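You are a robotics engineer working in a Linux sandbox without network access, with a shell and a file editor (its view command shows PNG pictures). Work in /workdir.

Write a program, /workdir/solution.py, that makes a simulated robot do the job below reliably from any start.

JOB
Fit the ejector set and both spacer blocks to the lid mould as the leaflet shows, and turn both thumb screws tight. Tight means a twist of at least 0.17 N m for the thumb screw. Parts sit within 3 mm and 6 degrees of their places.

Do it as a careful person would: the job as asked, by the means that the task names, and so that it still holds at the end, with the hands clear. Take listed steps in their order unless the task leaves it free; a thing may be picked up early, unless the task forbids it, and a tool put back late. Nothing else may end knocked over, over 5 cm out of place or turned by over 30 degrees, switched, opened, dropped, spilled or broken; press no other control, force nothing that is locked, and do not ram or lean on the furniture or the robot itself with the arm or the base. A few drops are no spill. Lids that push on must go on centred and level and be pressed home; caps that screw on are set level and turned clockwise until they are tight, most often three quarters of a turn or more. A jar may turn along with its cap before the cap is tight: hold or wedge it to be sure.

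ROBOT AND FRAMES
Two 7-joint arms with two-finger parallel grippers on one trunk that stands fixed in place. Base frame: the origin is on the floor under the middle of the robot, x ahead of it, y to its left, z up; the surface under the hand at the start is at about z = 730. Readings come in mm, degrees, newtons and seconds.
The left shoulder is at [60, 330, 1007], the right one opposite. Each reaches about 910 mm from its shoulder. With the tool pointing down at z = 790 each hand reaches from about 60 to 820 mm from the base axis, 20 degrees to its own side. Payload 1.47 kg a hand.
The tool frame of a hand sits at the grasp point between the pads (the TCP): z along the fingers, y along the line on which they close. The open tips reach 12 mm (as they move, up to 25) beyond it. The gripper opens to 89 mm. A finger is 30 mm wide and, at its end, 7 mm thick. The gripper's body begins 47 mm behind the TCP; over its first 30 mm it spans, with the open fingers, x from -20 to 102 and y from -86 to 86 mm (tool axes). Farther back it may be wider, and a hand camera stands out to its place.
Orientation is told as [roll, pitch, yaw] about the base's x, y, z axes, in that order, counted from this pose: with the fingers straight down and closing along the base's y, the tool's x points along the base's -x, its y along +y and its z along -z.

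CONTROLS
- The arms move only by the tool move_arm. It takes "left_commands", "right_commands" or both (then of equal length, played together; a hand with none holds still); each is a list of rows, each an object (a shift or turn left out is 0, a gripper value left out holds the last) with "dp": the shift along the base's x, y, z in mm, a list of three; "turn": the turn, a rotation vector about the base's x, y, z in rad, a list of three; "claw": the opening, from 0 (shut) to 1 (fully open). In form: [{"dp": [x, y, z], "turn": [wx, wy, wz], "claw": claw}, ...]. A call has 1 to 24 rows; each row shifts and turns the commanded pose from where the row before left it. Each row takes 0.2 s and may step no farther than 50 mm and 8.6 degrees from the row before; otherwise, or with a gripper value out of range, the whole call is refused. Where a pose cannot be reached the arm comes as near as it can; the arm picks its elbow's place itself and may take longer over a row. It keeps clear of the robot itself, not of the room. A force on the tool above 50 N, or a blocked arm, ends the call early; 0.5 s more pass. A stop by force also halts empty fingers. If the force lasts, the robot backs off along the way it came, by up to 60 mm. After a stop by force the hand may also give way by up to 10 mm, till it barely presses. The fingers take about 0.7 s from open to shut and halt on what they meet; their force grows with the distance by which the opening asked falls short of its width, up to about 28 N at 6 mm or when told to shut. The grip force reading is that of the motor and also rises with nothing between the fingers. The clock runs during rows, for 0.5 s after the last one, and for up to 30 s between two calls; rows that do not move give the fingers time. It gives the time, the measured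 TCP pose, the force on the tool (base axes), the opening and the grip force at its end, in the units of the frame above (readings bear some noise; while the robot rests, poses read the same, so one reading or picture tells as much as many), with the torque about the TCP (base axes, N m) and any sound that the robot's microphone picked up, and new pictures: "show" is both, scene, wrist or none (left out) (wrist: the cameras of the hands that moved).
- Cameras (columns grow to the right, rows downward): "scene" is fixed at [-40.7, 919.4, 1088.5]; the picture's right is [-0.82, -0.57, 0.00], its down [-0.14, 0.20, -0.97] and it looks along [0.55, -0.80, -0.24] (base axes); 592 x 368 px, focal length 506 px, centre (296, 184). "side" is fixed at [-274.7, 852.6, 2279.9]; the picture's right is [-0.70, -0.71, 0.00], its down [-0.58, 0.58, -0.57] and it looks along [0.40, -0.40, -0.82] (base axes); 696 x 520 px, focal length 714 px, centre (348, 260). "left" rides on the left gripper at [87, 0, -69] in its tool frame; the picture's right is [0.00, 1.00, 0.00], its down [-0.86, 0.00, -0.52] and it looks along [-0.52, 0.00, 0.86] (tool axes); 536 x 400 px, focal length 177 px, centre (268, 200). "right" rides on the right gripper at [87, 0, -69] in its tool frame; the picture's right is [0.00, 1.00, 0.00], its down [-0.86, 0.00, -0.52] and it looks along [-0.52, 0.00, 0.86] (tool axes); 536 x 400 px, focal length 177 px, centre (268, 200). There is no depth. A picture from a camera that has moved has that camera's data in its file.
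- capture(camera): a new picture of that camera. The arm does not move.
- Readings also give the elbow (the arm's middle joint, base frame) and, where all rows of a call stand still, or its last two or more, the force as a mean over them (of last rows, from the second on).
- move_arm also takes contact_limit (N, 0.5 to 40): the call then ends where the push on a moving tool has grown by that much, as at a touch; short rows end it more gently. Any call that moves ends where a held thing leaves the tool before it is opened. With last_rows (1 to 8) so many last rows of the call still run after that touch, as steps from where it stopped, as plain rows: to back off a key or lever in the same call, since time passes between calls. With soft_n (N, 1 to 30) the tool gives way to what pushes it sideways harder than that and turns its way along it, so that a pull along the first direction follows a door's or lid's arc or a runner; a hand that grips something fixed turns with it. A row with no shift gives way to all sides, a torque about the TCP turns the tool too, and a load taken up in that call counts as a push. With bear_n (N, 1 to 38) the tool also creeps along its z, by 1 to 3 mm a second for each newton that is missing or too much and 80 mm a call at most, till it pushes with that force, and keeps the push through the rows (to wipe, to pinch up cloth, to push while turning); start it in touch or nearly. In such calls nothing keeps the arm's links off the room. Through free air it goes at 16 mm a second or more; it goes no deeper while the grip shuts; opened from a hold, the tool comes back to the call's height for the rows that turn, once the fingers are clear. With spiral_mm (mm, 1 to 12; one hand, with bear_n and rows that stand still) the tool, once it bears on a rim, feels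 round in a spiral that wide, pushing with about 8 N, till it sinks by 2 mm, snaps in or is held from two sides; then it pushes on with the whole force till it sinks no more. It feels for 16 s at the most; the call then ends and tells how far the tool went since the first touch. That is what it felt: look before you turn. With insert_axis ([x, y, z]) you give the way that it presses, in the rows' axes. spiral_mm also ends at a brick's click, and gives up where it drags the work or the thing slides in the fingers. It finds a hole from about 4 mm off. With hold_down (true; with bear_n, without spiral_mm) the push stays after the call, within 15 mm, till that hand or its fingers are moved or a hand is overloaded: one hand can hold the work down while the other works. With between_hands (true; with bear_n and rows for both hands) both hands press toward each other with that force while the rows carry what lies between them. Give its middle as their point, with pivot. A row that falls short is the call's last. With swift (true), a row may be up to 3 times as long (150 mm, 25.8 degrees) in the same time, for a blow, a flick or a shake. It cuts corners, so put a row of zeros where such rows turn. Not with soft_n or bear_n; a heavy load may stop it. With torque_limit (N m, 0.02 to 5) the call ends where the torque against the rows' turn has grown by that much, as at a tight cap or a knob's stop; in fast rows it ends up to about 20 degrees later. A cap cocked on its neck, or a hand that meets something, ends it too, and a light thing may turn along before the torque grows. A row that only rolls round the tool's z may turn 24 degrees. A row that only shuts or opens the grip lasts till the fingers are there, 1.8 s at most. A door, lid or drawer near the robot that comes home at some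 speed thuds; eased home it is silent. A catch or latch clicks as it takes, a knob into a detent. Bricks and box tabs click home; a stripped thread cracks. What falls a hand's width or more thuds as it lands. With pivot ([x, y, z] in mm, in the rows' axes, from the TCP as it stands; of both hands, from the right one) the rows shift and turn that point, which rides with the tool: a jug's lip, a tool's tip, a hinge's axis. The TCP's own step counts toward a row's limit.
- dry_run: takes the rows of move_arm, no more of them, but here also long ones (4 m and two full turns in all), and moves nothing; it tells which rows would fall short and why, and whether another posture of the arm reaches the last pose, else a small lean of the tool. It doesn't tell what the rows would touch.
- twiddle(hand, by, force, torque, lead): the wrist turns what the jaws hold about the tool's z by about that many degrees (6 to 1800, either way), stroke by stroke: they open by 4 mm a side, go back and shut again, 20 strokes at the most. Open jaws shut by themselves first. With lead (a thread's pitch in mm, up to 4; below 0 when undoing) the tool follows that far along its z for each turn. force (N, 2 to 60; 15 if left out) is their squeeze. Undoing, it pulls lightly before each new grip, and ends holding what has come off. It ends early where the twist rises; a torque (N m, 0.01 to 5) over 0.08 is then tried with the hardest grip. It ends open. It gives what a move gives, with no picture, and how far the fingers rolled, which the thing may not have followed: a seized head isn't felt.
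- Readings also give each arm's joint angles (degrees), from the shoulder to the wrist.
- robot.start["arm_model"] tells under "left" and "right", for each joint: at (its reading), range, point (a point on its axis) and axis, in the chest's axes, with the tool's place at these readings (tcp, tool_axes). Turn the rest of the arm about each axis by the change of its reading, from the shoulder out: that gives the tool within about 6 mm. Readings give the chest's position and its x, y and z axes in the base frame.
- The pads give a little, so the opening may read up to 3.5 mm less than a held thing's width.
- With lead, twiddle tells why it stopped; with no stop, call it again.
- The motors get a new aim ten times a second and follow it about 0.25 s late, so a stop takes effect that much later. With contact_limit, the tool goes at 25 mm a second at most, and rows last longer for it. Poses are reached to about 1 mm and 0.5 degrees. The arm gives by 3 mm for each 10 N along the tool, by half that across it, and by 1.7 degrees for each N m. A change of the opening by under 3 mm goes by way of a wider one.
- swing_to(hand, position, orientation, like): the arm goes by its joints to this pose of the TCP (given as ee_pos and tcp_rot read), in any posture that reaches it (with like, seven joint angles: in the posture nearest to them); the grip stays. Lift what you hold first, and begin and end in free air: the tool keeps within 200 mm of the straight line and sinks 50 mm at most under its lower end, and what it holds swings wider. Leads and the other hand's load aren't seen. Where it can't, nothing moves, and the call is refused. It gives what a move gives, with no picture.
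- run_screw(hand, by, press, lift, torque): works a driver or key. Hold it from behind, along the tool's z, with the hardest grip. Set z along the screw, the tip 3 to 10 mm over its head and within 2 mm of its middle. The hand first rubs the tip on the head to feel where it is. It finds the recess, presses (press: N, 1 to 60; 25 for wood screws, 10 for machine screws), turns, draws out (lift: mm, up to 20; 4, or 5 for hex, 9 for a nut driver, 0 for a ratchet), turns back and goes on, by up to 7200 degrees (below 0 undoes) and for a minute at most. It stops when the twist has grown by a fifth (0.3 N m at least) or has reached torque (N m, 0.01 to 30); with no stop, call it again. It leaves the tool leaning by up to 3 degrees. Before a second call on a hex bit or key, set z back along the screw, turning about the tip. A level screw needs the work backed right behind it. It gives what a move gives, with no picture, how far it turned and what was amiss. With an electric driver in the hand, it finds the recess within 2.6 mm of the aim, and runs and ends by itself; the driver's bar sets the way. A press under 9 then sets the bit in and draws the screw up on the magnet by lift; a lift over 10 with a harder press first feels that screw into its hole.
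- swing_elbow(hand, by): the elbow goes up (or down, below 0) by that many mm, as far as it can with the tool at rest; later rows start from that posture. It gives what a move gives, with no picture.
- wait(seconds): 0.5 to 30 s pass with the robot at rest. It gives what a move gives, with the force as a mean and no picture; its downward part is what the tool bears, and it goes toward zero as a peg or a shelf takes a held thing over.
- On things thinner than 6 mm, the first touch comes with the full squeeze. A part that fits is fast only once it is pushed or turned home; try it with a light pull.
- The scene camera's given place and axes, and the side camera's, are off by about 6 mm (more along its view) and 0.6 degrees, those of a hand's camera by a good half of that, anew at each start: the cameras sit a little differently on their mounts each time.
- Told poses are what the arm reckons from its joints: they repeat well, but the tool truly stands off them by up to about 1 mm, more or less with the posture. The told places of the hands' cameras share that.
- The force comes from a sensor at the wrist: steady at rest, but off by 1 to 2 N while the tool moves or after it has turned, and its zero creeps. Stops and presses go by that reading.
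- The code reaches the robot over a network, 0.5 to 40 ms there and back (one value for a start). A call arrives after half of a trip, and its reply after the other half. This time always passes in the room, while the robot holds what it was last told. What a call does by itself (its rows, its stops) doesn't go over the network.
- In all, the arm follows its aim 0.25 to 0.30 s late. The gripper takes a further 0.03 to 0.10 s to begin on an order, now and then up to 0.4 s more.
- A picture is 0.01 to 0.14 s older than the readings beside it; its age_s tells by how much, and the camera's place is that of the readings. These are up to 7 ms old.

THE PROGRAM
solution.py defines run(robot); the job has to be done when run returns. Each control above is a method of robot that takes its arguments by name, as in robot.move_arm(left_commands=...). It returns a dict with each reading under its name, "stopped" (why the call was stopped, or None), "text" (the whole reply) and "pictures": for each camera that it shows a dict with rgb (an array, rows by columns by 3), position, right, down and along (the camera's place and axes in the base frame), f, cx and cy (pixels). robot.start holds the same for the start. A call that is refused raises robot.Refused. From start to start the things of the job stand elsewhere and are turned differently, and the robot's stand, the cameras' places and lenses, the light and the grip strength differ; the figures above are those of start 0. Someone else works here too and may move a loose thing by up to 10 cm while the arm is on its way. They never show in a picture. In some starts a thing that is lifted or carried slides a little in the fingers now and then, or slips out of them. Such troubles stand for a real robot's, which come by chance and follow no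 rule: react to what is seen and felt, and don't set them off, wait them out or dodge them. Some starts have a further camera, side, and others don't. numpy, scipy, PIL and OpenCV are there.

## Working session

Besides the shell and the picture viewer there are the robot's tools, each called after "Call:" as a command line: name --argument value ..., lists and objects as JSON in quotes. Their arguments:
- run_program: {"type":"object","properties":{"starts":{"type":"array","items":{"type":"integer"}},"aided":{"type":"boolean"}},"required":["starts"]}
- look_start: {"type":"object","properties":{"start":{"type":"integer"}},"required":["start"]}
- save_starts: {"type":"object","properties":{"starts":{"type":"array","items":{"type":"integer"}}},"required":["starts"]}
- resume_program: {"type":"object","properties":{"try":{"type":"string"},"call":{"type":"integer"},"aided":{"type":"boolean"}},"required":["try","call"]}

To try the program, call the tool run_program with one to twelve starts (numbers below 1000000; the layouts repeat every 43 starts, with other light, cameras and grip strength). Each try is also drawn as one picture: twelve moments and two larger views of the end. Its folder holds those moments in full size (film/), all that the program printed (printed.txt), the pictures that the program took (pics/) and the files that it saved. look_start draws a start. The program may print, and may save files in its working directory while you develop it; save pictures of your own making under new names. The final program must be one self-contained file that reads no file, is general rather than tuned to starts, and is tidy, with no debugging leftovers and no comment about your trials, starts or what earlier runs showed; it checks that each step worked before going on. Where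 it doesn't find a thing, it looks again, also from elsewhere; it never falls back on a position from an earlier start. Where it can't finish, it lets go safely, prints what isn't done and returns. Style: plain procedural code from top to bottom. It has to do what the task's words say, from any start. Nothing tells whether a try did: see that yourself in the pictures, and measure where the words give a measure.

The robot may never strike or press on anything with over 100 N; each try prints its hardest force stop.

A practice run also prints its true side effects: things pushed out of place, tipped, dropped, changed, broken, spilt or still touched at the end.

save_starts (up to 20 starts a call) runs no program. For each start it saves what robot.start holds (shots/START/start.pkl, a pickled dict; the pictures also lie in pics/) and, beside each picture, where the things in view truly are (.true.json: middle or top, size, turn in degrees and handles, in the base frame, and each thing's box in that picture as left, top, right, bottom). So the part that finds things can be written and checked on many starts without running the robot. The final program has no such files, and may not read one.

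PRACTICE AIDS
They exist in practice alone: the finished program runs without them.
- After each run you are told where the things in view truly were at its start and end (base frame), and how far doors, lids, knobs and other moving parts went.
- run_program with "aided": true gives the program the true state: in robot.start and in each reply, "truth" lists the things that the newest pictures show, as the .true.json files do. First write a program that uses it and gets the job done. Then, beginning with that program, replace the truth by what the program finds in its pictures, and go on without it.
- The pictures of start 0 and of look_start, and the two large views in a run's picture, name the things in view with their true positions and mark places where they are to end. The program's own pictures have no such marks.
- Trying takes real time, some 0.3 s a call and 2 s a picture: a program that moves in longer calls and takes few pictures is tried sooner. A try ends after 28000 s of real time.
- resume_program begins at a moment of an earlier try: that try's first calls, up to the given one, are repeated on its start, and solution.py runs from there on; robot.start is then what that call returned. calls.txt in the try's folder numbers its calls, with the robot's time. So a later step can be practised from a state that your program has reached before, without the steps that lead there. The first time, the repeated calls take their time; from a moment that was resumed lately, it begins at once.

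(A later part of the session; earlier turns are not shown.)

```bash
cd /workdir; cat src/55_travel.py src/60_finding.py
```

```text
# ---------------------------------------------------------------- getting about

def skyline(without=None):
    """The heights that a moving hand has to stay above: close over the board, with more room over other things."""
    heights = ndimage.maximum_filter(height_map(surroundings(without) + [(STATE["mould"], LEAFLET)]), 11)
    return heights + np.where(heights < STATE["mould"][2, 3] + 1, 15, 18).astype(np.float32)


def clear_heights(poses, cloud, heights):
    """For each of some poses, the least z at which points that ride with it stay above a height map."""
    poses = np.array(poses)
    points = cloud @ poses[:, :3, :3].transpose(0, 2, 1) + poses[:, None, :3, 3]
    return poses[:, 2, 3] + (height_under(heights, points[..., :2]) - points[..., 2]).max(1)


def lowest_point(pose, opening):
    return apply(pose, gripper_skin(opening))[:, 2].min()


def follow(hand, poses, goal, step, opening=None):
    """Goes straight up to the first of some poses, through them, and straight down to a goal."""
    stopped = go(hand, poses[0], step=step / 2) if poses[0][2, 3] > tool_pose(hand)[2, 3] + 1 else None
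    stopped = stopped or go(hand, *poses[1:], opening=opening, step=step)
    if not stopped and max(pose_gap(tool_pose(hand), poses[-1])) > 20:
        stopped = "the pose is out of reach"
    if not stopped and poses[-1][2, 3] > goal[2, 3] + 1:
        stopped = go(hand, goal, step=step / 2)
    if stopped:
        raise Trouble(f"the {hand} arm did not get there: {stopped}")


def travel(hand, goal, opening):
    """Takes an empty hand to a pose, high enough to pass over a part whose place is not known."""
    poses = [tool_pose(hand)] + poses_between(hand, tool_pose(hand), goal, 36.0, 7.0)
    cloud = np.concatenate([gripper_skin(opening), gripper_skin(round(float(reading(hand, "width"))))])
    needed = clear_heights(poses, cloud, np.maximum(skyline(), float(STATE["mould"][2, 3] + 115)))
    needed = ndimage.maximum_filter1d(np.maximum(needed, [pose[2, 3] for pose in poses]), 3)
    heights = np.minimum(np.maximum.accumulate(needed), np.maximum.accumulate(needed[::-1])[::-1])
    follow(hand, list(map(at_height, poses, heights)), goal, 48.0, opening)


def carry(hand, place):
    """Carries the held part to a pose: low, and by the way on which a fall would do the least harm."""
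    part, start = STATE["held"][hand], tool_pose(hand)
    goal, body = place @ inverse(part["in hand"]), apply(part["in hand"], part_skin(part["kind"]))
    cloud, heights = np.concatenate([gripper_skin(part["width"]), body]), skyline(part)
    ground = ndimage.minimum_filter(height_map(surroundings(part), 150.0), 17)
    turns = [start] + poses_between(hand, start, goal)

    def way_by(corner, points):
        poses = [start] + poses_between(hand, start, corner, 18.0, 7.0) + poses_between(hand, corner, at_height(goal, start[2, 3]), 18.0, 7.0)
        needed = clear_heights(poses, points, heights)
        needed[[0, -1]] = np.maximum(needed[[0, -1]], [start[2, 3], goal[2, 3]])
        needed = ndimage.grey_closing(ndimage.maximum_filter1d(needed, 3), 3)
        poses = np.array(list(map(at_height, poses, needed)))
        middles = (poses @ np.append(body.mean(0), 1))[:, None, :2]
        falls = (poses[:, 2, :3] @ body.T).min(1) + needed - height_under(ground, middles)[:, 0]
        return ((falls + 15) ** 1.5 * (1 + np.abs(np.gradient(needed)) / 25)).sum(), poses

    corners = [frame([*(start[:2, 3] + share * (goal - start)[:2, 3] + [x, y]), start[2, 3]], turns[turned][:3, :3])
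               for share, x, y, turned in itertools.product((0.3, 0.8), range(-120, 121, 30), range(-120, 121, 40), (0, len(turns) // 2, -1))]
    corners.sort(key=lambda corner: way_by(corner, cloud[::7])[0])
    for corner in corners:
        poses = way_by(corner, cloud)[1]
        if all(reach_cost(hand, pose) < np.inf for pose in poses[2:-2]):
            break
    else:
        poses = way_by(turns[len(turns) // 2], cloud)[1]
    dbg("carry", len(poses), round(way_by(corner, cloud)[0]), round(way_by(turns[len(turns) // 2], cloud)[0]), (corner - STATE["mould"])[:2, 3].round())
    follow(hand, poses, goal, 26.0)


def rise(hand, height):
    """Lifts the lowest point of a hand to a height over the board, unless it is higher."""
    way = STATE["mould"][2, 3] + height - lowest_point(tool_pose(hand), 40)
    if way > 2:
        shift(hand, way * UP, step=25.0)


def park(hand):
    """Takes a hand up and out to its own side, unless it is there."""
    side = np.sign(SHOULDER[hand][1])
    pose = frame([340, side * max(420, side * STATE["mould"][1, 3] + 400), 1000], tool_axes(180))
    if pose_gap(tool_pose(hand), pose)[0] > 20:
        rise(hand, max(140, height_map(surroundings()).max() + 15 - STATE["mould"][2, 3]))
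        go(hand, pose)


def take_turn(hand):
    """Parks the other hand, and brings this arm's elbow back up if it has strayed."""
    park(HANDS[1 - HANDS.index(hand)])
    if np.abs(reading(hand, "joint angles")[[2, 4]]).max() > 65:
        rise(hand, 205)
        pose = frame([470, np.sign(SHOULDER[hand][1]) * 250, 1010], tool_axes(180))
        go(hand, pose)
        swing(hand, pose)


# ---------------------------------------------------------------- finding the parts

def viewpoints(hand, point, height):
    """Three tool poses from which a hand's camera sees a point from different sides, and their cost."""
    poses, total = [], 0.0
    for turn in (110, 180, 250):
        choices = []
        for more, ahead, lean in itertools.product((0, 30, -30), (20, -15, 55), (0, 20, -15)):
            yaw = bearing(hand, point) + turn + more
            pose = frame(point + turn_about(UP, yaw) @ [ahead, 0, height], tool_axes(yaw, lean))
            pose = at_height(pose, max(pose[2, 3], STATE["mould"][2, 3] + 85))
            cost = reach_cost(hand, moved(pose, 60 * UP)) + abs(more) / 15 + abs(ahead - 20) / 30 + abs(lean) / 15
            choices.append((cost, pose))
        for cost, pose in sorted(choices, key=lambda choice: choice[0]):
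            if cost < np.inf and clearance(pose, 88, []) > 11:
                poses.append(at_height(pose, max(pose[2, 3], *clear_heights([pose], gripper_skin(88), skyline()))))
                total += cost - 20
                break
    return total, poses


def look_at(point, height):
    """Pictures of a point from several sides, by the hand that gets there best."""
    options = {hand: viewpoints(hand, point, height) for hand in HANDS}
    hand = min(HANDS, key=lambda name: options[name][0])
    return look_from(hand, options[hand][1])


def look_from(hand, poses):
    take_turn(hand)
    views = []
    for pose in poses:
        try:
            travel(hand, pose, FULL_OPENING)
        except Trouble:
            rise(hand, 140)
        STATE["tag"] = "look"  # dbg
        views.append(look(hand))
    return views


def survey(stations):
    """Pictures of the whole board, from (x, y, yaw) in the mould's frame and their mirror images."""
    views = []
    for hand in HANDS[::-1]:
        side = np.sign(SHOULDER[hand][1])
        poses = [STATE["mould"] @ frame([x, side * y, 185], tool_axes(180 + side * yaw)) for x, y, yaw in stations]
        views += look_from(hand, poses)
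    return views


def seats_for(part):
    """For each free store of a part, and for its place, the poses in which it may have dropped into it."""
    kind, shape = part["kind"], PARTS[part["kind"]]
    seats = [STATE["mould"] @ frame(store) for store in shape["stores"]]
    if kind == STATE["step"][0]:
        seats.append(home_of(*STATE["step"]))
    taken = [other["pose"] for other in STATE["parts"] if other["kind"] == kind and other["pose"] is not None]
    return [np.concatenate([spread(moved(seat, height * UP), (1, 0, 0), (0, 1, 0), 1.5, 0.75)
                            for height in range(0, shape["travel"], 2)])
            for seat in seats if all(pose_gap(seat, pose)[0] > 10 for pose in taken)]


def pin_is_seated(views, home):
    """Whether a recess of the pin plate shows the even face of a pin's head, and no hole."""
    disc = grid(frame(), 4, 4, 0.5).reshape(-1, 3)
    disc = disc[np.linalg.norm(disc, axis=1) < 3.7] + UP * PARTS["ejector pin"]["height"]
    discs = spread(home, (1, 0, 0), (0, 1, 0), 2.0, 0.5)[:, None, :3, 3] + disc
    unevenness = [np.log(sample(view["rgb"].mean(2), project(view, discs)) + 25).std(1).min()
                  for view in views if sample(free_mask(view), project(view, discs)).all()]
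    dbg("seated", np.array(unevenness))
    return bool(unevenness) and np.median(unevenness) < 0.15


def sure_match(kind):
    return 0.43 if kind in RACKED else 0.5


def least_match(kind):
    return 0.3 if is_round(kind) else 0.5


def shows_well(view, part):
    eye, points = camera_pose(view)[:3, 3], apply(part["pose"], core_of(part["kind"]))
    return np.linalg.norm(points - eye, axis=1).max() < 330 and sample(free_mask(view), project(view, points)[None]).all() \
        and (first_hit(surroundings(part), eye, points, 5.0) > 1).all()


def miss_parts(views):
    """The kinds of the loose parts that some pictures should show well and do not; these are noted as lost."""
    missing = []
    for part in STATE["parts"]:
        kind, pose = part["kind"], part["pose"]
        if pose is not None and part["spot"] is None and kind not in RACKED:
            matches = [best_shift([view], kind, [pose], 4, 1.0, surroundings(part))[0][0]
                       for view in views if shows_well(view, part)]
            if matches and max(matches) < 0.45:
                dbg("missing", kind, np.array(matches))
                lose(part, middle_of(kind, pose))
                missing.append(kind)
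    return missing


def search_round(part, views, point, reach, samples, apart):
    corner = STATE["mould"][:2, 3]
    low, high = (np.clip(point[:2] + way, corner + TABLE_AREA[0], corner + TABLE_AREA[1]) for way in (-reach, reach))
    seats = [seat for seat in seats_for(part) if np.abs(seat[0, :2, 3] - point[:2]).max() < reach]
    results = search(part, views, low, high, samples, apart, seats)
    note_search(part, views, low, high, samples, apart, seats, results)  # dbg
    return results


def pick_out(part, views, point, reach, tried):
    """Looks closely at the likeliest places in some pictures, until one of them surely shows the part."""
    kind = part["kind"]
    miss_parts(views)
    for match, pose in search_round(part, views, point, reach, 250000, 15 if is_round(kind) else 40)[:3]:
        middle = middle_of(kind, pose)
        if match < 0.22 or any(np.linalg.norm(middle - middle_of(kind, old)) < 10 for _, old in tried):
            continue
        close = look_at(middle, 55 if is_round(kind) else 85)
        if close:
            tried.append(search_round(part, close, middle, 25, 30000, 8)[0])
            if tried[-1][0] > sure_match(kind):
                return True
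    return False


def find(part, overview=None):
    """Looks for a part: near where it was last, then all over the table."""
    STATE["looking for"] = part  # dbg
    tried, middle = [], STATE["mould"][:3, 3]
    if overview is not None:
        sure = pick_out(part, overview, middle, 600, tried)
    else:
        near, home = np.append(part.get("near", middle)[:2], middle[2]), home_of(*STATE["step"])
        if part["kind"] == STATE["step"][0] == "ejector pin" and np.linalg.norm(near - home[:3, 3]) < 40 \
                and pin_is_seated(look_at(middle_of("ejector pin", home), 85), home):
            part.update({"pose": home, "stayed": True})
            return
        sure = pick_out(part, look_at(near, 150), near, 170, tried)
    for stations in SURVEYS:
        sure = sure or pick_out(part, survey(stations), middle, 600, tried)
    match, pose = max(tried, key=lambda result: result[0], default=(0, None))
    if match > 0.85 * sure_match(part["kind"]):
        part["pose"] = tidied(part["kind"], pose)
        part["stayed"] = "near" in part and np.linalg.norm((middle_of(part["kind"], pose) - part["near"])[:2]) < 3


def take_stock():
    """Lists all parts: those in their stores, and the loose ones where they are found."""
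    for kind, shape in PARTS.items():
        STATE["parts"] += [{"kind": kind, "pose": STATE["mould"] @ frame(store), "spot": None} for store in shape["stores"]]
    overview = survey(SURVEYS[0])
    for kind in ("spacer block", "spring sleeve"):
        for _ in PARTS[kind]["spots"]:
            STATE["parts"].append({"kind": kind, "pose": None, "spot": None})
            find(STATE["parts"][-1], overview)


def confirm(part, view, reach):
    """Refits a part near where it is thought to be. False if the picture does not show it there."""
    kind, others, pose = part["kind"], surroundings(part), part["pose"]
    if kind in ("guide pillar", "ejector pin") and pose[2, 2] > 0.99:
        pose = refine([view], kind, pose, np.array([0.4, 0.4, 0.2, 1.0, 1.0, 0.01]), others,
                      (4.0, 3.0, 2.0, 1.5), pose @ frame(11 * UP))
    else:
        pose = best_shift([view], kind, [pose], reach, 1.0, others)[0][1]
        pose = refine([view], kind, pose, np.array([2, 2, 0.3, 0.2, 0.2, 3]), others)
    match = edge_match([view], kind, [pose], others)[0]
    dbg("confirm", kind, match, middle_of(kind, pose) - middle_of(kind, part["pose"]), "turn", pose_gap(pose, part["pose"])[1])
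    mark(view, kind, part["pose"], pose, others)  # dbg
    if match > least_match(kind):
        part["pose"] = pose
    return match > least_match(kind) or part.get("stayed", False)
```

```bash
cd /workdir; cat src/70_handling.py src/90_run.py; cat dev/arm.py
```

```text
# ---------------------------------------------------------------- picking up and setting down

def held_pose(hand):
    return tool_pose(hand) @ STATE["held"][hand]["in hand"]


def take_hold(part, plan):
    """Goes to a part, makes sure that it is still there, and shuts the fingers on it."""
    hand, kind, grip, opening = plan["hand"], part["kind"], plan["grip"], plan["opening"]
    part["pose"] = plan["start"]
    top = apply(part["pose"], part_skin(kind))[:, 2].max()
    grasp = part["pose"] @ grip
    travel(hand, moved(grasp, UP * (max(top + 16, STATE["mould"][2, 3] + 56) - lowest_point(grasp, opening))), opening)
    STATE["tag"] = "hover " + kind  # dbg
    view = look(hand)
    if not confirm(part, view, 4.0):
        lose(part, middle_of(kind, part["pose"]))
        raise Trouble(f"the {kind} is not where it was")
    for other in miss_parts([view]):
        raise Trouble(f"the {other} is not where it was")
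    grasp = part["pose"] @ grip
    gap = lowest_point(tool_pose(hand), opening) - top
    if go(hand, at_height(grasp, tool_pose(hand)[2, 3] - gap + 6), step=5.0, contact_limit=5) \
            or (go(hand, grasp, step=4.0, contact_limit=5) and pose_gap(tool_pose(hand), grasp)[0] > 2.5):
        lose(part, middle_of(kind, part["pose"]))
        raise Trouble(f"the fingers met something at the {kind}")
    if pose_gap(tool_pose(hand), grasp)[0] > 0.9:
        shift(hand, 0.7 * (grasp[:3, 3] - tool_pose(hand)[:3, 3]))
    if not -4.0 < set_opening(hand, 0) - plan["width"] < 2.5:
        set_opening(hand, opening)
        lose(part, middle_of(kind, part["pose"]))
        raise Trouble(f"the fingers did not close well on the {kind}")
    error = inverse(tool_pose(hand)) @ grasp
    pitch = Rotation.from_matrix(error[:3, :3]).as_rotvec(degrees=True)[1]
    part["in hand"] = frame(error[:3, 3] * [1, 0, 1], turn_about([0, 1, 0], pitch)) @ inverse(grip)
    part["width"], part["stayed"] = plan["width"], False
    STATE["held"][hand] = part


def check_hold(hand):
    """Looks how the held part sits in the fingers, where it may have slid. False if that cannot be made out."""
    part = STATE["held"][hand]
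    STATE["tag"] = "held " + part["kind"]  # dbg
    kind, view, pose = part["kind"], look(hand), held_pose(hand)
    slides = np.append(0, np.arange(2.5, 16, 0.5))
    match = edge_match([view], kind, [moved(pose, -slide * UP) for slide in slides], not_along=UP)
    if match.max() > match[0] + 0.15:
        pose = moved(pose, -slides[match.argmax()] * UP)
    if match.max() < least_match(kind) and not is_round(kind):
        swung = [nudged(view["tool"], [0, 0, 0, 0, pitch, 0]) @ part["in hand"] for pitch in range(-16, 17, 2)]
        pose = best_shift([view], kind, swung, 45, 1.5, plane=view["tool"][:3, [0, 2]].T)[0][1]
    freedom = [0.4, 0.2, 0.2, 0.5, 1.0, 0.3] if is_round(kind) else [3, 0.3, 2, 0.5, 3, 0.5]
    pose = refine([view], kind, pose, np.array(freedom), about=view["tool"] @ frame([0, 0, 15]))
    dbg("hold", match[0], match.max(), slides[match.argmax()], edge_match([view], kind, [pose]), pose[:3, 3] - held_pose(hand)[:3, 3], pose_gap(pose, held_pose(hand))[1])
    mark(view, kind, held_pose(hand), pose)  # dbg
    if edge_match([view], kind, [pose])[0] < 0.8 * least_match(kind):
        return False
    part["in hand"] = inverse(view["tool"]) @ pose
    return True


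def nudge(hand, pose, gain=0.7, **options):
    """Shifts the held part to a pose's height and most of the way sideways; the joints stick a little."""
    return shift(hand, (pose[:3, 3] - held_pose(hand)[:3, 3]) * [gain, gain, 1], **options)


def let_go(hand):
    part = STATE["held"][hand]
    part["pose"], STATE["held"][hand] = held_pose(hand), None
    set_opening(hand, part["width"] + RELEASE_ROOM)


def set_down(hand, pose, drop=0.0):
    """Sets the held part down where it can rest, and leaves it to be looked at again."""
    part = STATE["held"][hand]
    carry(hand, moved(pose, (drop + 15) * UP))
    check_hold(hand)
    go(hand, moved(pose, (drop + 10) * UP) @ inverse(part["in hand"]))
    nudge(hand, moved(pose, -6 * UP), step=2.0, contact_limit=4)
    let_go(hand)
    shift(hand, UP * (apply(pose, part_skin(part["kind"]))[:, 2].max() + 15 - lowest_point(tool_pose(hand), 40)), step=12.0)
    part["pose"] = tidied(part["kind"], pose)


# ---------------------------------------------------------------- fitting

def fitted(kind):
    return [part for part in STATE["parts"] if part["kind"] == kind and part["spot"] is not None]


def home_of(kind, spot):
    return STATE["mould"] @ frame([*spot, PARTS[kind]["level"]])


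def entry_of(kind, home):
    """The pose at which a part first meets its counterpart, as that was last seen."""
    entry = moved(home, PARTS[kind]["travel"] * UP)
    mates = apply(entry, [[x, y, 0] for x, y in PARTS[kind]["mates"]])
    if kind in ("spring sleeve", "pin plate", "back plate"):
        seen = np.array([apply(pillar["pose"], [0, 0, 70]) for pillar in fitted("guide pillar")])
    elif kind in ("ejector pin", "thumb screw"):
        plate = fitted("pin plate" if kind == "ejector pin" else "back plate")[0]
        seen = apply(plate["pose"], [[x, y, 10] for x, y in PARTS[kind]["spots"]])
    else:
        return entry
    seen = seen[np.linalg.norm(mates[:, None] - seen, axis=2).argmin(1)]
    turn = heading_of(seen[0] - seen[-1]) - heading_of(mates[0] - mates[-1])
    dbg("entry", (seen - mates)[:, :2])
    return frame(entry[:3, 3] + (seen - mates).mean(0) * [1, 1, 0], turn_about(UP, turn) @ entry[:3, :3])


def misalignment(kind, pose, wanted):
    """How far a part is beside a pose, in x and y of that pose, and how far its turn shifts its mates."""
    relative = inverse(wanted) @ pose
    return np.array([relative[0, 3], relative[1, 3], relative[1, 0] * PARTS[kind]["mates"][0][1]])


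def mate_gap(difference):
    return np.hypot(np.abs(difference[..., 0]) + np.abs(difference[..., 2]), difference[..., 1])


def line_up(hand, pose):
    """Brings the held part to a pose just over its counterpart. True if it touches on the way."""
    part = STATE["held"][hand]
    if go(hand, moved(pose, 2 * UP) @ inverse(part["in hand"]), step=2.5, contact_limit=3):
        return True
    for _ in range(3):
        if nudge(hand, pose, contact_limit=3):
            return True
        if np.linalg.norm(misalignment(part["kind"], held_pose(hand), pose)[:2]) < 0.35:
            break
    return False


def engage(hand, entry, tries):
    """Lowers the held part until it is well into its counterpart, feeling round where it is not."""
    part = STATE["held"][hand]
    kind, arm = part["kind"], PARTS[part["kind"]]["mates"][0][1]
    doubt = 0.6 if tool_pose(hand)[2, 2] < -0.8 else 1.1
    guesses = STATE["random"].standard_t(3, (1500, 3)) * [doubt, 0.6, 0.4 * bool(arm)]
    weights, aim = np.ones(len(guesses)), np.zeros(3)
    for attempt in range(tries):
        pose = nudged(entry, [aim[0], aim[1], 2.5, 0, 0, np.degrees(aim[2] / max(arm, 1))])
        line_up(hand, pose)
        for limit in (3, 7):
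            stopped = shift(hand, UP * (entry[2, 3] - 6.5 - held_pose(hand)[2, 3]), step=1.2, contact_limit=limit)
            depth = entry[2, 3] - held_pose(hand)[2, 3]
            dbg("engage", aim, misalignment(kind, held_pose(hand), entry), "depth", depth, bool(stopped))
            if depth > 4.5:
                return
            if depth < 0.7:
                break
        if depth < -1.5 and kind != "ejector pin":
            part["in hand"] = inverse(tool_pose(hand)) @ moved(held_pose(hand), depth * UP)
        weights *= np.where(mate_gap(guesses - misalignment(kind, held_pose(hand), entry)) < 0.9, 0.1, 1.0)
        aim = guesses[((mate_gap(guesses[:400, None] - guesses) < 0.9) @ weights).argmax()]
        shift(hand, 4 * UP)
        if depth < -1.5 and kind == "ejector pin" and attempt > 0:
            break
    raise Trouble(f"the {kind} does not go on")


def push_home(hand, goal):
    """Takes the held part down to a pose, with growing force. Returns how far it stays above."""
    for limit in (7, 12, 16):
        stopped = nudge(hand, moved(goal, -1.5 * UP), 1.0, step=4.0, contact_limit=limit)
        left = held_pose(hand)[2, 3] - goal[2, 3]
        dbg("push", left, misalignment(STATE["held"][hand]["kind"], held_pose(hand), goal), bool(stopped))
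        if not stopped or left < 1.0:
            break
    return left


def press_home(part, home):
    """Presses on a part in its place with the finger tips. Returns how far its top stands too high."""
    kind, opening = part["kind"], 17 if part["kind"] == "spring sleeve" else 0
    STATE["refused"], choices = [], []
    for hand, lean in itertools.product(HANDS, (0, 15, 30)):
        axes = tool_axes(0 if is_round(kind) else 90, lean)
        tips = frame(UP * PARTS[kind]["height"] - axes @ [-HALF_FINGER * bool(lean), 0, finger_reach(opening)], axes)
        cost, pose, _ = best_stand(hand, home @ symmetries(kind), tips, [(0, (opening,), 8)], surroundings(part), 45, 20)
        if pose is not None:
            cost += pose_gap(tool_pose(hand), pose)[0] / 100
            choices.append((cost, hand, pose @ tips))
    if not choices:
        raise Trouble(f"the {kind} cannot be pressed home")
    _, hand, touch = min(choices, key=lambda choice: choice[0])
    take_turn(hand)
    travel(hand, at_height(touch, max(touch[2, 3] + part["pose"][2, 3] - home[2, 3] + 10, STATE["mould"][2, 3] + 135)), opening)
    go(hand, at_height(touch, tool_pose(hand)[2, 3] - 4))
    go(hand, moved(touch, -4 * UP), step=3.0, contact_limit=9)
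    left = tool_pose(hand)[2, 3] - touch[2, 3]
    dbg("press", kind, left)
    return hand, left


def tighten(hand, part, home):
    """Runs a thumb screw in until the wrist feels it tight and it sits on the back plate."""
    STATE["held"][hand] = None
    for _ in range(5):
        reply = order("twiddle", hand=hand, by=1800, force=20, torque=SCREW_TORQUE, lead=SCREW_LEAD)
        if "rose to the torque" in reply["text"]:
            part["pose"] = moved(home, UP * (SCREW_SEAT - PARTS["thumb screw"]["level"]))
            return
    lose(part, home[:3, 3])
    raise Trouble("the thumb screw does not get tight")


def check_place(hand, part, home):
    """Looks that a part sits in its place, and notes how it and what the next part goes on now stand."""
    rise(hand, 128)
    set_opening(hand, 80)
    STATE["tag"] = "after " + part["kind"]  # dbg
    view = look(hand)
    part["pose"] = home
    seen = pin_is_seated([view], home) if part["kind"] == "ejector pin" else confirm(part, view, 1.0)
    if not seen or pose_gap(part["pose"], home)[0] > 3:
        lose(part, home[:3, 3])
        raise Trouble(f"the {part['kind']} is not seen in its place")
    beneath = {"spring sleeve": "guide pillar", "pin plate": "guide pillar", "thumb screw": "back plate"}
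    for other in fitted(beneath.get(part["kind"])):
        if np.linalg.norm(other["pose"][:2, 3] - home[:2, 3]) < 100:
            confirm(other, view, 1.0)


def fit_once(part, home):
    """One go at getting a part into its place. False if it could only be brought into a better position."""
    kind = part["kind"]
    beside, above = np.split(middle_of(kind, part["pose"]) - middle_of(kind, home), [2])
    nearly = 5 if kind == "thumb screw" or part.pop("pressed", False) else PARTS[kind]["travel"] - 3
    in_place = np.linalg.norm(beside) < 3 and above < nearly and part["pose"][2, 2] > 0.99
    left = np.inf
    if not in_place or kind == "thumb screw":
        plan = plan_move(part, home @ symmetries(kind), True)
        if plan is None:
            set_aside(part)
            return False
        hand, home = plan["hand"], plan["target"]
        take_hold(part, plan)
        if not in_place:
            entry = entry_of(kind, home)
            carry(hand, moved(entry, 16 * UP))
            engage(hand, entry, 10 if check_hold(hand) else 4)
            left = plan["drop"] + push_home(hand, moved(home, plan["drop"] * UP))
        if kind == "thumb screw" and tool_pose(hand)[2, 2] < -0.995:
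            tighten(hand, part, home)
            home, left = part["pose"], np.inf
        else:
            let_go(hand)
            if kind == "thumb screw":
                part["pose"] = home
                return False
    if left > 1.0:
        hand, left = press_home(part, home)
        part["pressed"] = True
        if abs(left) > 2.0:
            lose(part, home[:3, 3])
            raise Trouble(f"the {kind} is not felt at its height")
    check_place(hand, part, home)
    return True


def set_aside(part):
    """Lays a part down where, and as, it can be taken better; pushes it into the open if it cannot be taken."""
    for turns in PARTS[part["kind"]]["asides"]:
        plan = plan_move(part, resting_places(part, turns), False)
        if plan is not None:
            take_hold(part, plan)
            set_down(plan["hand"], plan["target"], plan["drop"])
            return
    push = plan_push(part)
    if push is not None:
        hand, start, way = push
        take_turn(hand)
        travel(hand, at_height(start, *clear_heights([start], gripper_skin(0), skyline())), 0)
        if not go(hand, start, step=5.0, contact_limit=4):
            shift(hand, way, step=5.0, contact_limit=8)
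            shift(hand, -5 * unit(way))
    lose(part, middle_of(part["kind"], part["pose"]))
    raise Trouble(f"the {part['kind']} cannot be taken as it lay")


def free_hands():
    """Lays down whatever is still held, and lifts both hands clear."""
    for hand in HANDS:
        part = STATE["held"][hand]
        try:
            if part is not None:
                part["pose"], STATE["refused"] = held_pose(hand), []
                drops = [(drop / 2, (part["width"] + RELEASE_ROOM,), drop) for drop in (0, 4, 8, 12)]
                for turns in PARTS[part["kind"]]["asides"]:
                    places = resting_places(part, turns).reshape(-1, 4, 4)
                    _, pose, drop = best_stand(hand, places, inverse(part["in hand"]), drops, surroundings(part), 64, 20)
                    if pose is not None:
                        set_down(hand, pose, drop[2])
                        break
        except Trouble as trouble:
            print(trouble)
        if STATE["held"][hand] is not None:
            let_go(hand)
        elif reading(hand, "width") > 2 and reading(hand, "grasp_force") > 3:
            set_opening(hand, reading(hand, "width") + RELEASE_ROOM)
        if part is not None and part["pose"] is not None:
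            lose(part, middle_of(part["kind"], part["pose"]))
        rise(hand, 130)


def fit(kind, spot):
    """Fits one part, finding it again and starting over where a step fails."""
    dbg("=====", kind, spot)
    home = home_of(kind, spot)
    for _ in range(10):
        try:
            for part in 2 * STATE["parts"]:
                if part["pose"] is None:
                    find(part)
            loose = [part for part in STATE["parts"]
                     if part["kind"] == kind and part["spot"] is None and part["pose"] is not None]
            if not loose:
                raise Impossible(f"one {kind} is nowhere to be seen")
            part = min(loose, key=lambda other: pose_gap(other["pose"], home)[0] - 1000 * ("near" in other))
            if fit_once(part, home):
                part["spot"] = spot
                return
        except Trouble as trouble:
            print(f"{trouble}; trying again")
            free_hands()
    raise Impossible(f"one {kind} could not be fitted")


# ---------------------------------------------------------------- the job

def get_ready(robot):
    """Finds the mould and calibrates both hands' cameras on it."""
    STATE.clear()
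    STATE.update({"robot": robot, "reading": robot.start, "mount": {}, "parts": [], "step": (None, None), "random": np.random.default_rng(0),
                  "offset": dict.fromkeys(HANDS, frame()), "held": dict.fromkeys(HANDS)})
    for hand in HANDS:
        picture = robot.start["pictures"][hand]
        camera = frame(picture["position"], np.array([picture["right"], picture["down"], picture["along"]]).T)
        STATE["mount"][hand] = inverse(tool_pose(hand)) @ camera
    STATE["mould"] = find_mould()
    park("right")
    STATE["mould"] = calibrate("left")
    park("left")
    STATE["offset"]["right"] = STATE["mould"] @ inverse(calibrate("right"))


def run(robot):
    steps = [(kind, spot) for kind, shape in PARTS.items() for spot in shape["spots"]]
    try:
        get_ready(robot)
        take_stock()
        while steps:
            STATE["step"] = steps[0]
            fit(*steps[0])
            steps.pop(0)
    except (Impossible, Trouble, robot.Refused) as reason:
        print(f"Stopping: {reason}. Not fitted: {', '.join(kind for kind, _ in steps)}.")
    if "mould" in STATE:
        free_hands()
        for hand in HANDS:
            park(hand)
exec(open('/workdir/dev/lib.py').read())
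AM=pickle.load(open('/workdir/shots/0/start.pkl','rb'))['arm_model']
def fk(hand,q):
    m=AM[hand];T=frame([0,0,1007]);out=[]
    for p,a,q0,q1 in zip(m['point'],m['axis'],m['at'],q):
        T=T@frame(p,turn_about(a,q1-q0))@frame(-np.array(p));out.append((apply(T,p),T[:3,:3]@a))
    return out,apply(T,m['tcp'])
def nominal(hand,pose):
    back,z=apply(pose,[0,0,-247.]),pose[:3,2];S=SHOULDER[hand]
    W=back+76*unit(np.cross(np.cross(UP,back-S),z))
    for _ in range(6):
        d=np.linalg.norm(W-S);u=(W-S)/d;a=(297.7**2-351.2**2+d*d)/2/d;n=unit(np.cross(UP,u))
        E=S+a*u+np.sqrt(max(297.7**2-a*a,0))*np.cross(u,n)
        f=turn_about(n,-12.75)@unit(W-E)
        side=unit(np.cross(f,z));side*=np.sign(side@n)
        W=back+76*np.cross(side,z)
    return E,W,np.degrees(np.arctan2(np.cross(f,z)@n,f@z)),np.degrees(np.arcsin(z@n))
if __name__=='__main__':
  for f in sorted(glob.glob('/workdir/runs/01*/log.pkl')):
    C=pickle.load(open(f,'rb'))['calls']
    for i,(n,kw,r) in enumerate(C,1):
        for h in HANDS:
            c=kw.get(h+'_commands')
            if n!='move_arm' or not c or 'claw' not in c[0] or 'dp' in c[0]: continue
            P=frame(r[h+'_ee_pos'],Rotation.from_euler('xyz',r[h+'_tcp_rot'],degrees=True).as_matrix()@POINTING_DOWN)
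            t=np.degrees(np.arccos(min(1,-P[2,2])))
            if t<40 or c[0]['claw']>.85: continue
            J,tcp=fk(h,r[h+'_joint angles']);E,W,p,s=nominal(h,P)
            print(f[14:-8],i,h[0],'tilt %d z %d pitch %d side %d | Ez %d/%d Wz %d/%d'%(t,P[2,3],p,s,E[2],J[3][0][2],W[2],J[4][0][2]),np.round(r[h+'_joint angles']).astype(int)[[2,4,5]])
```

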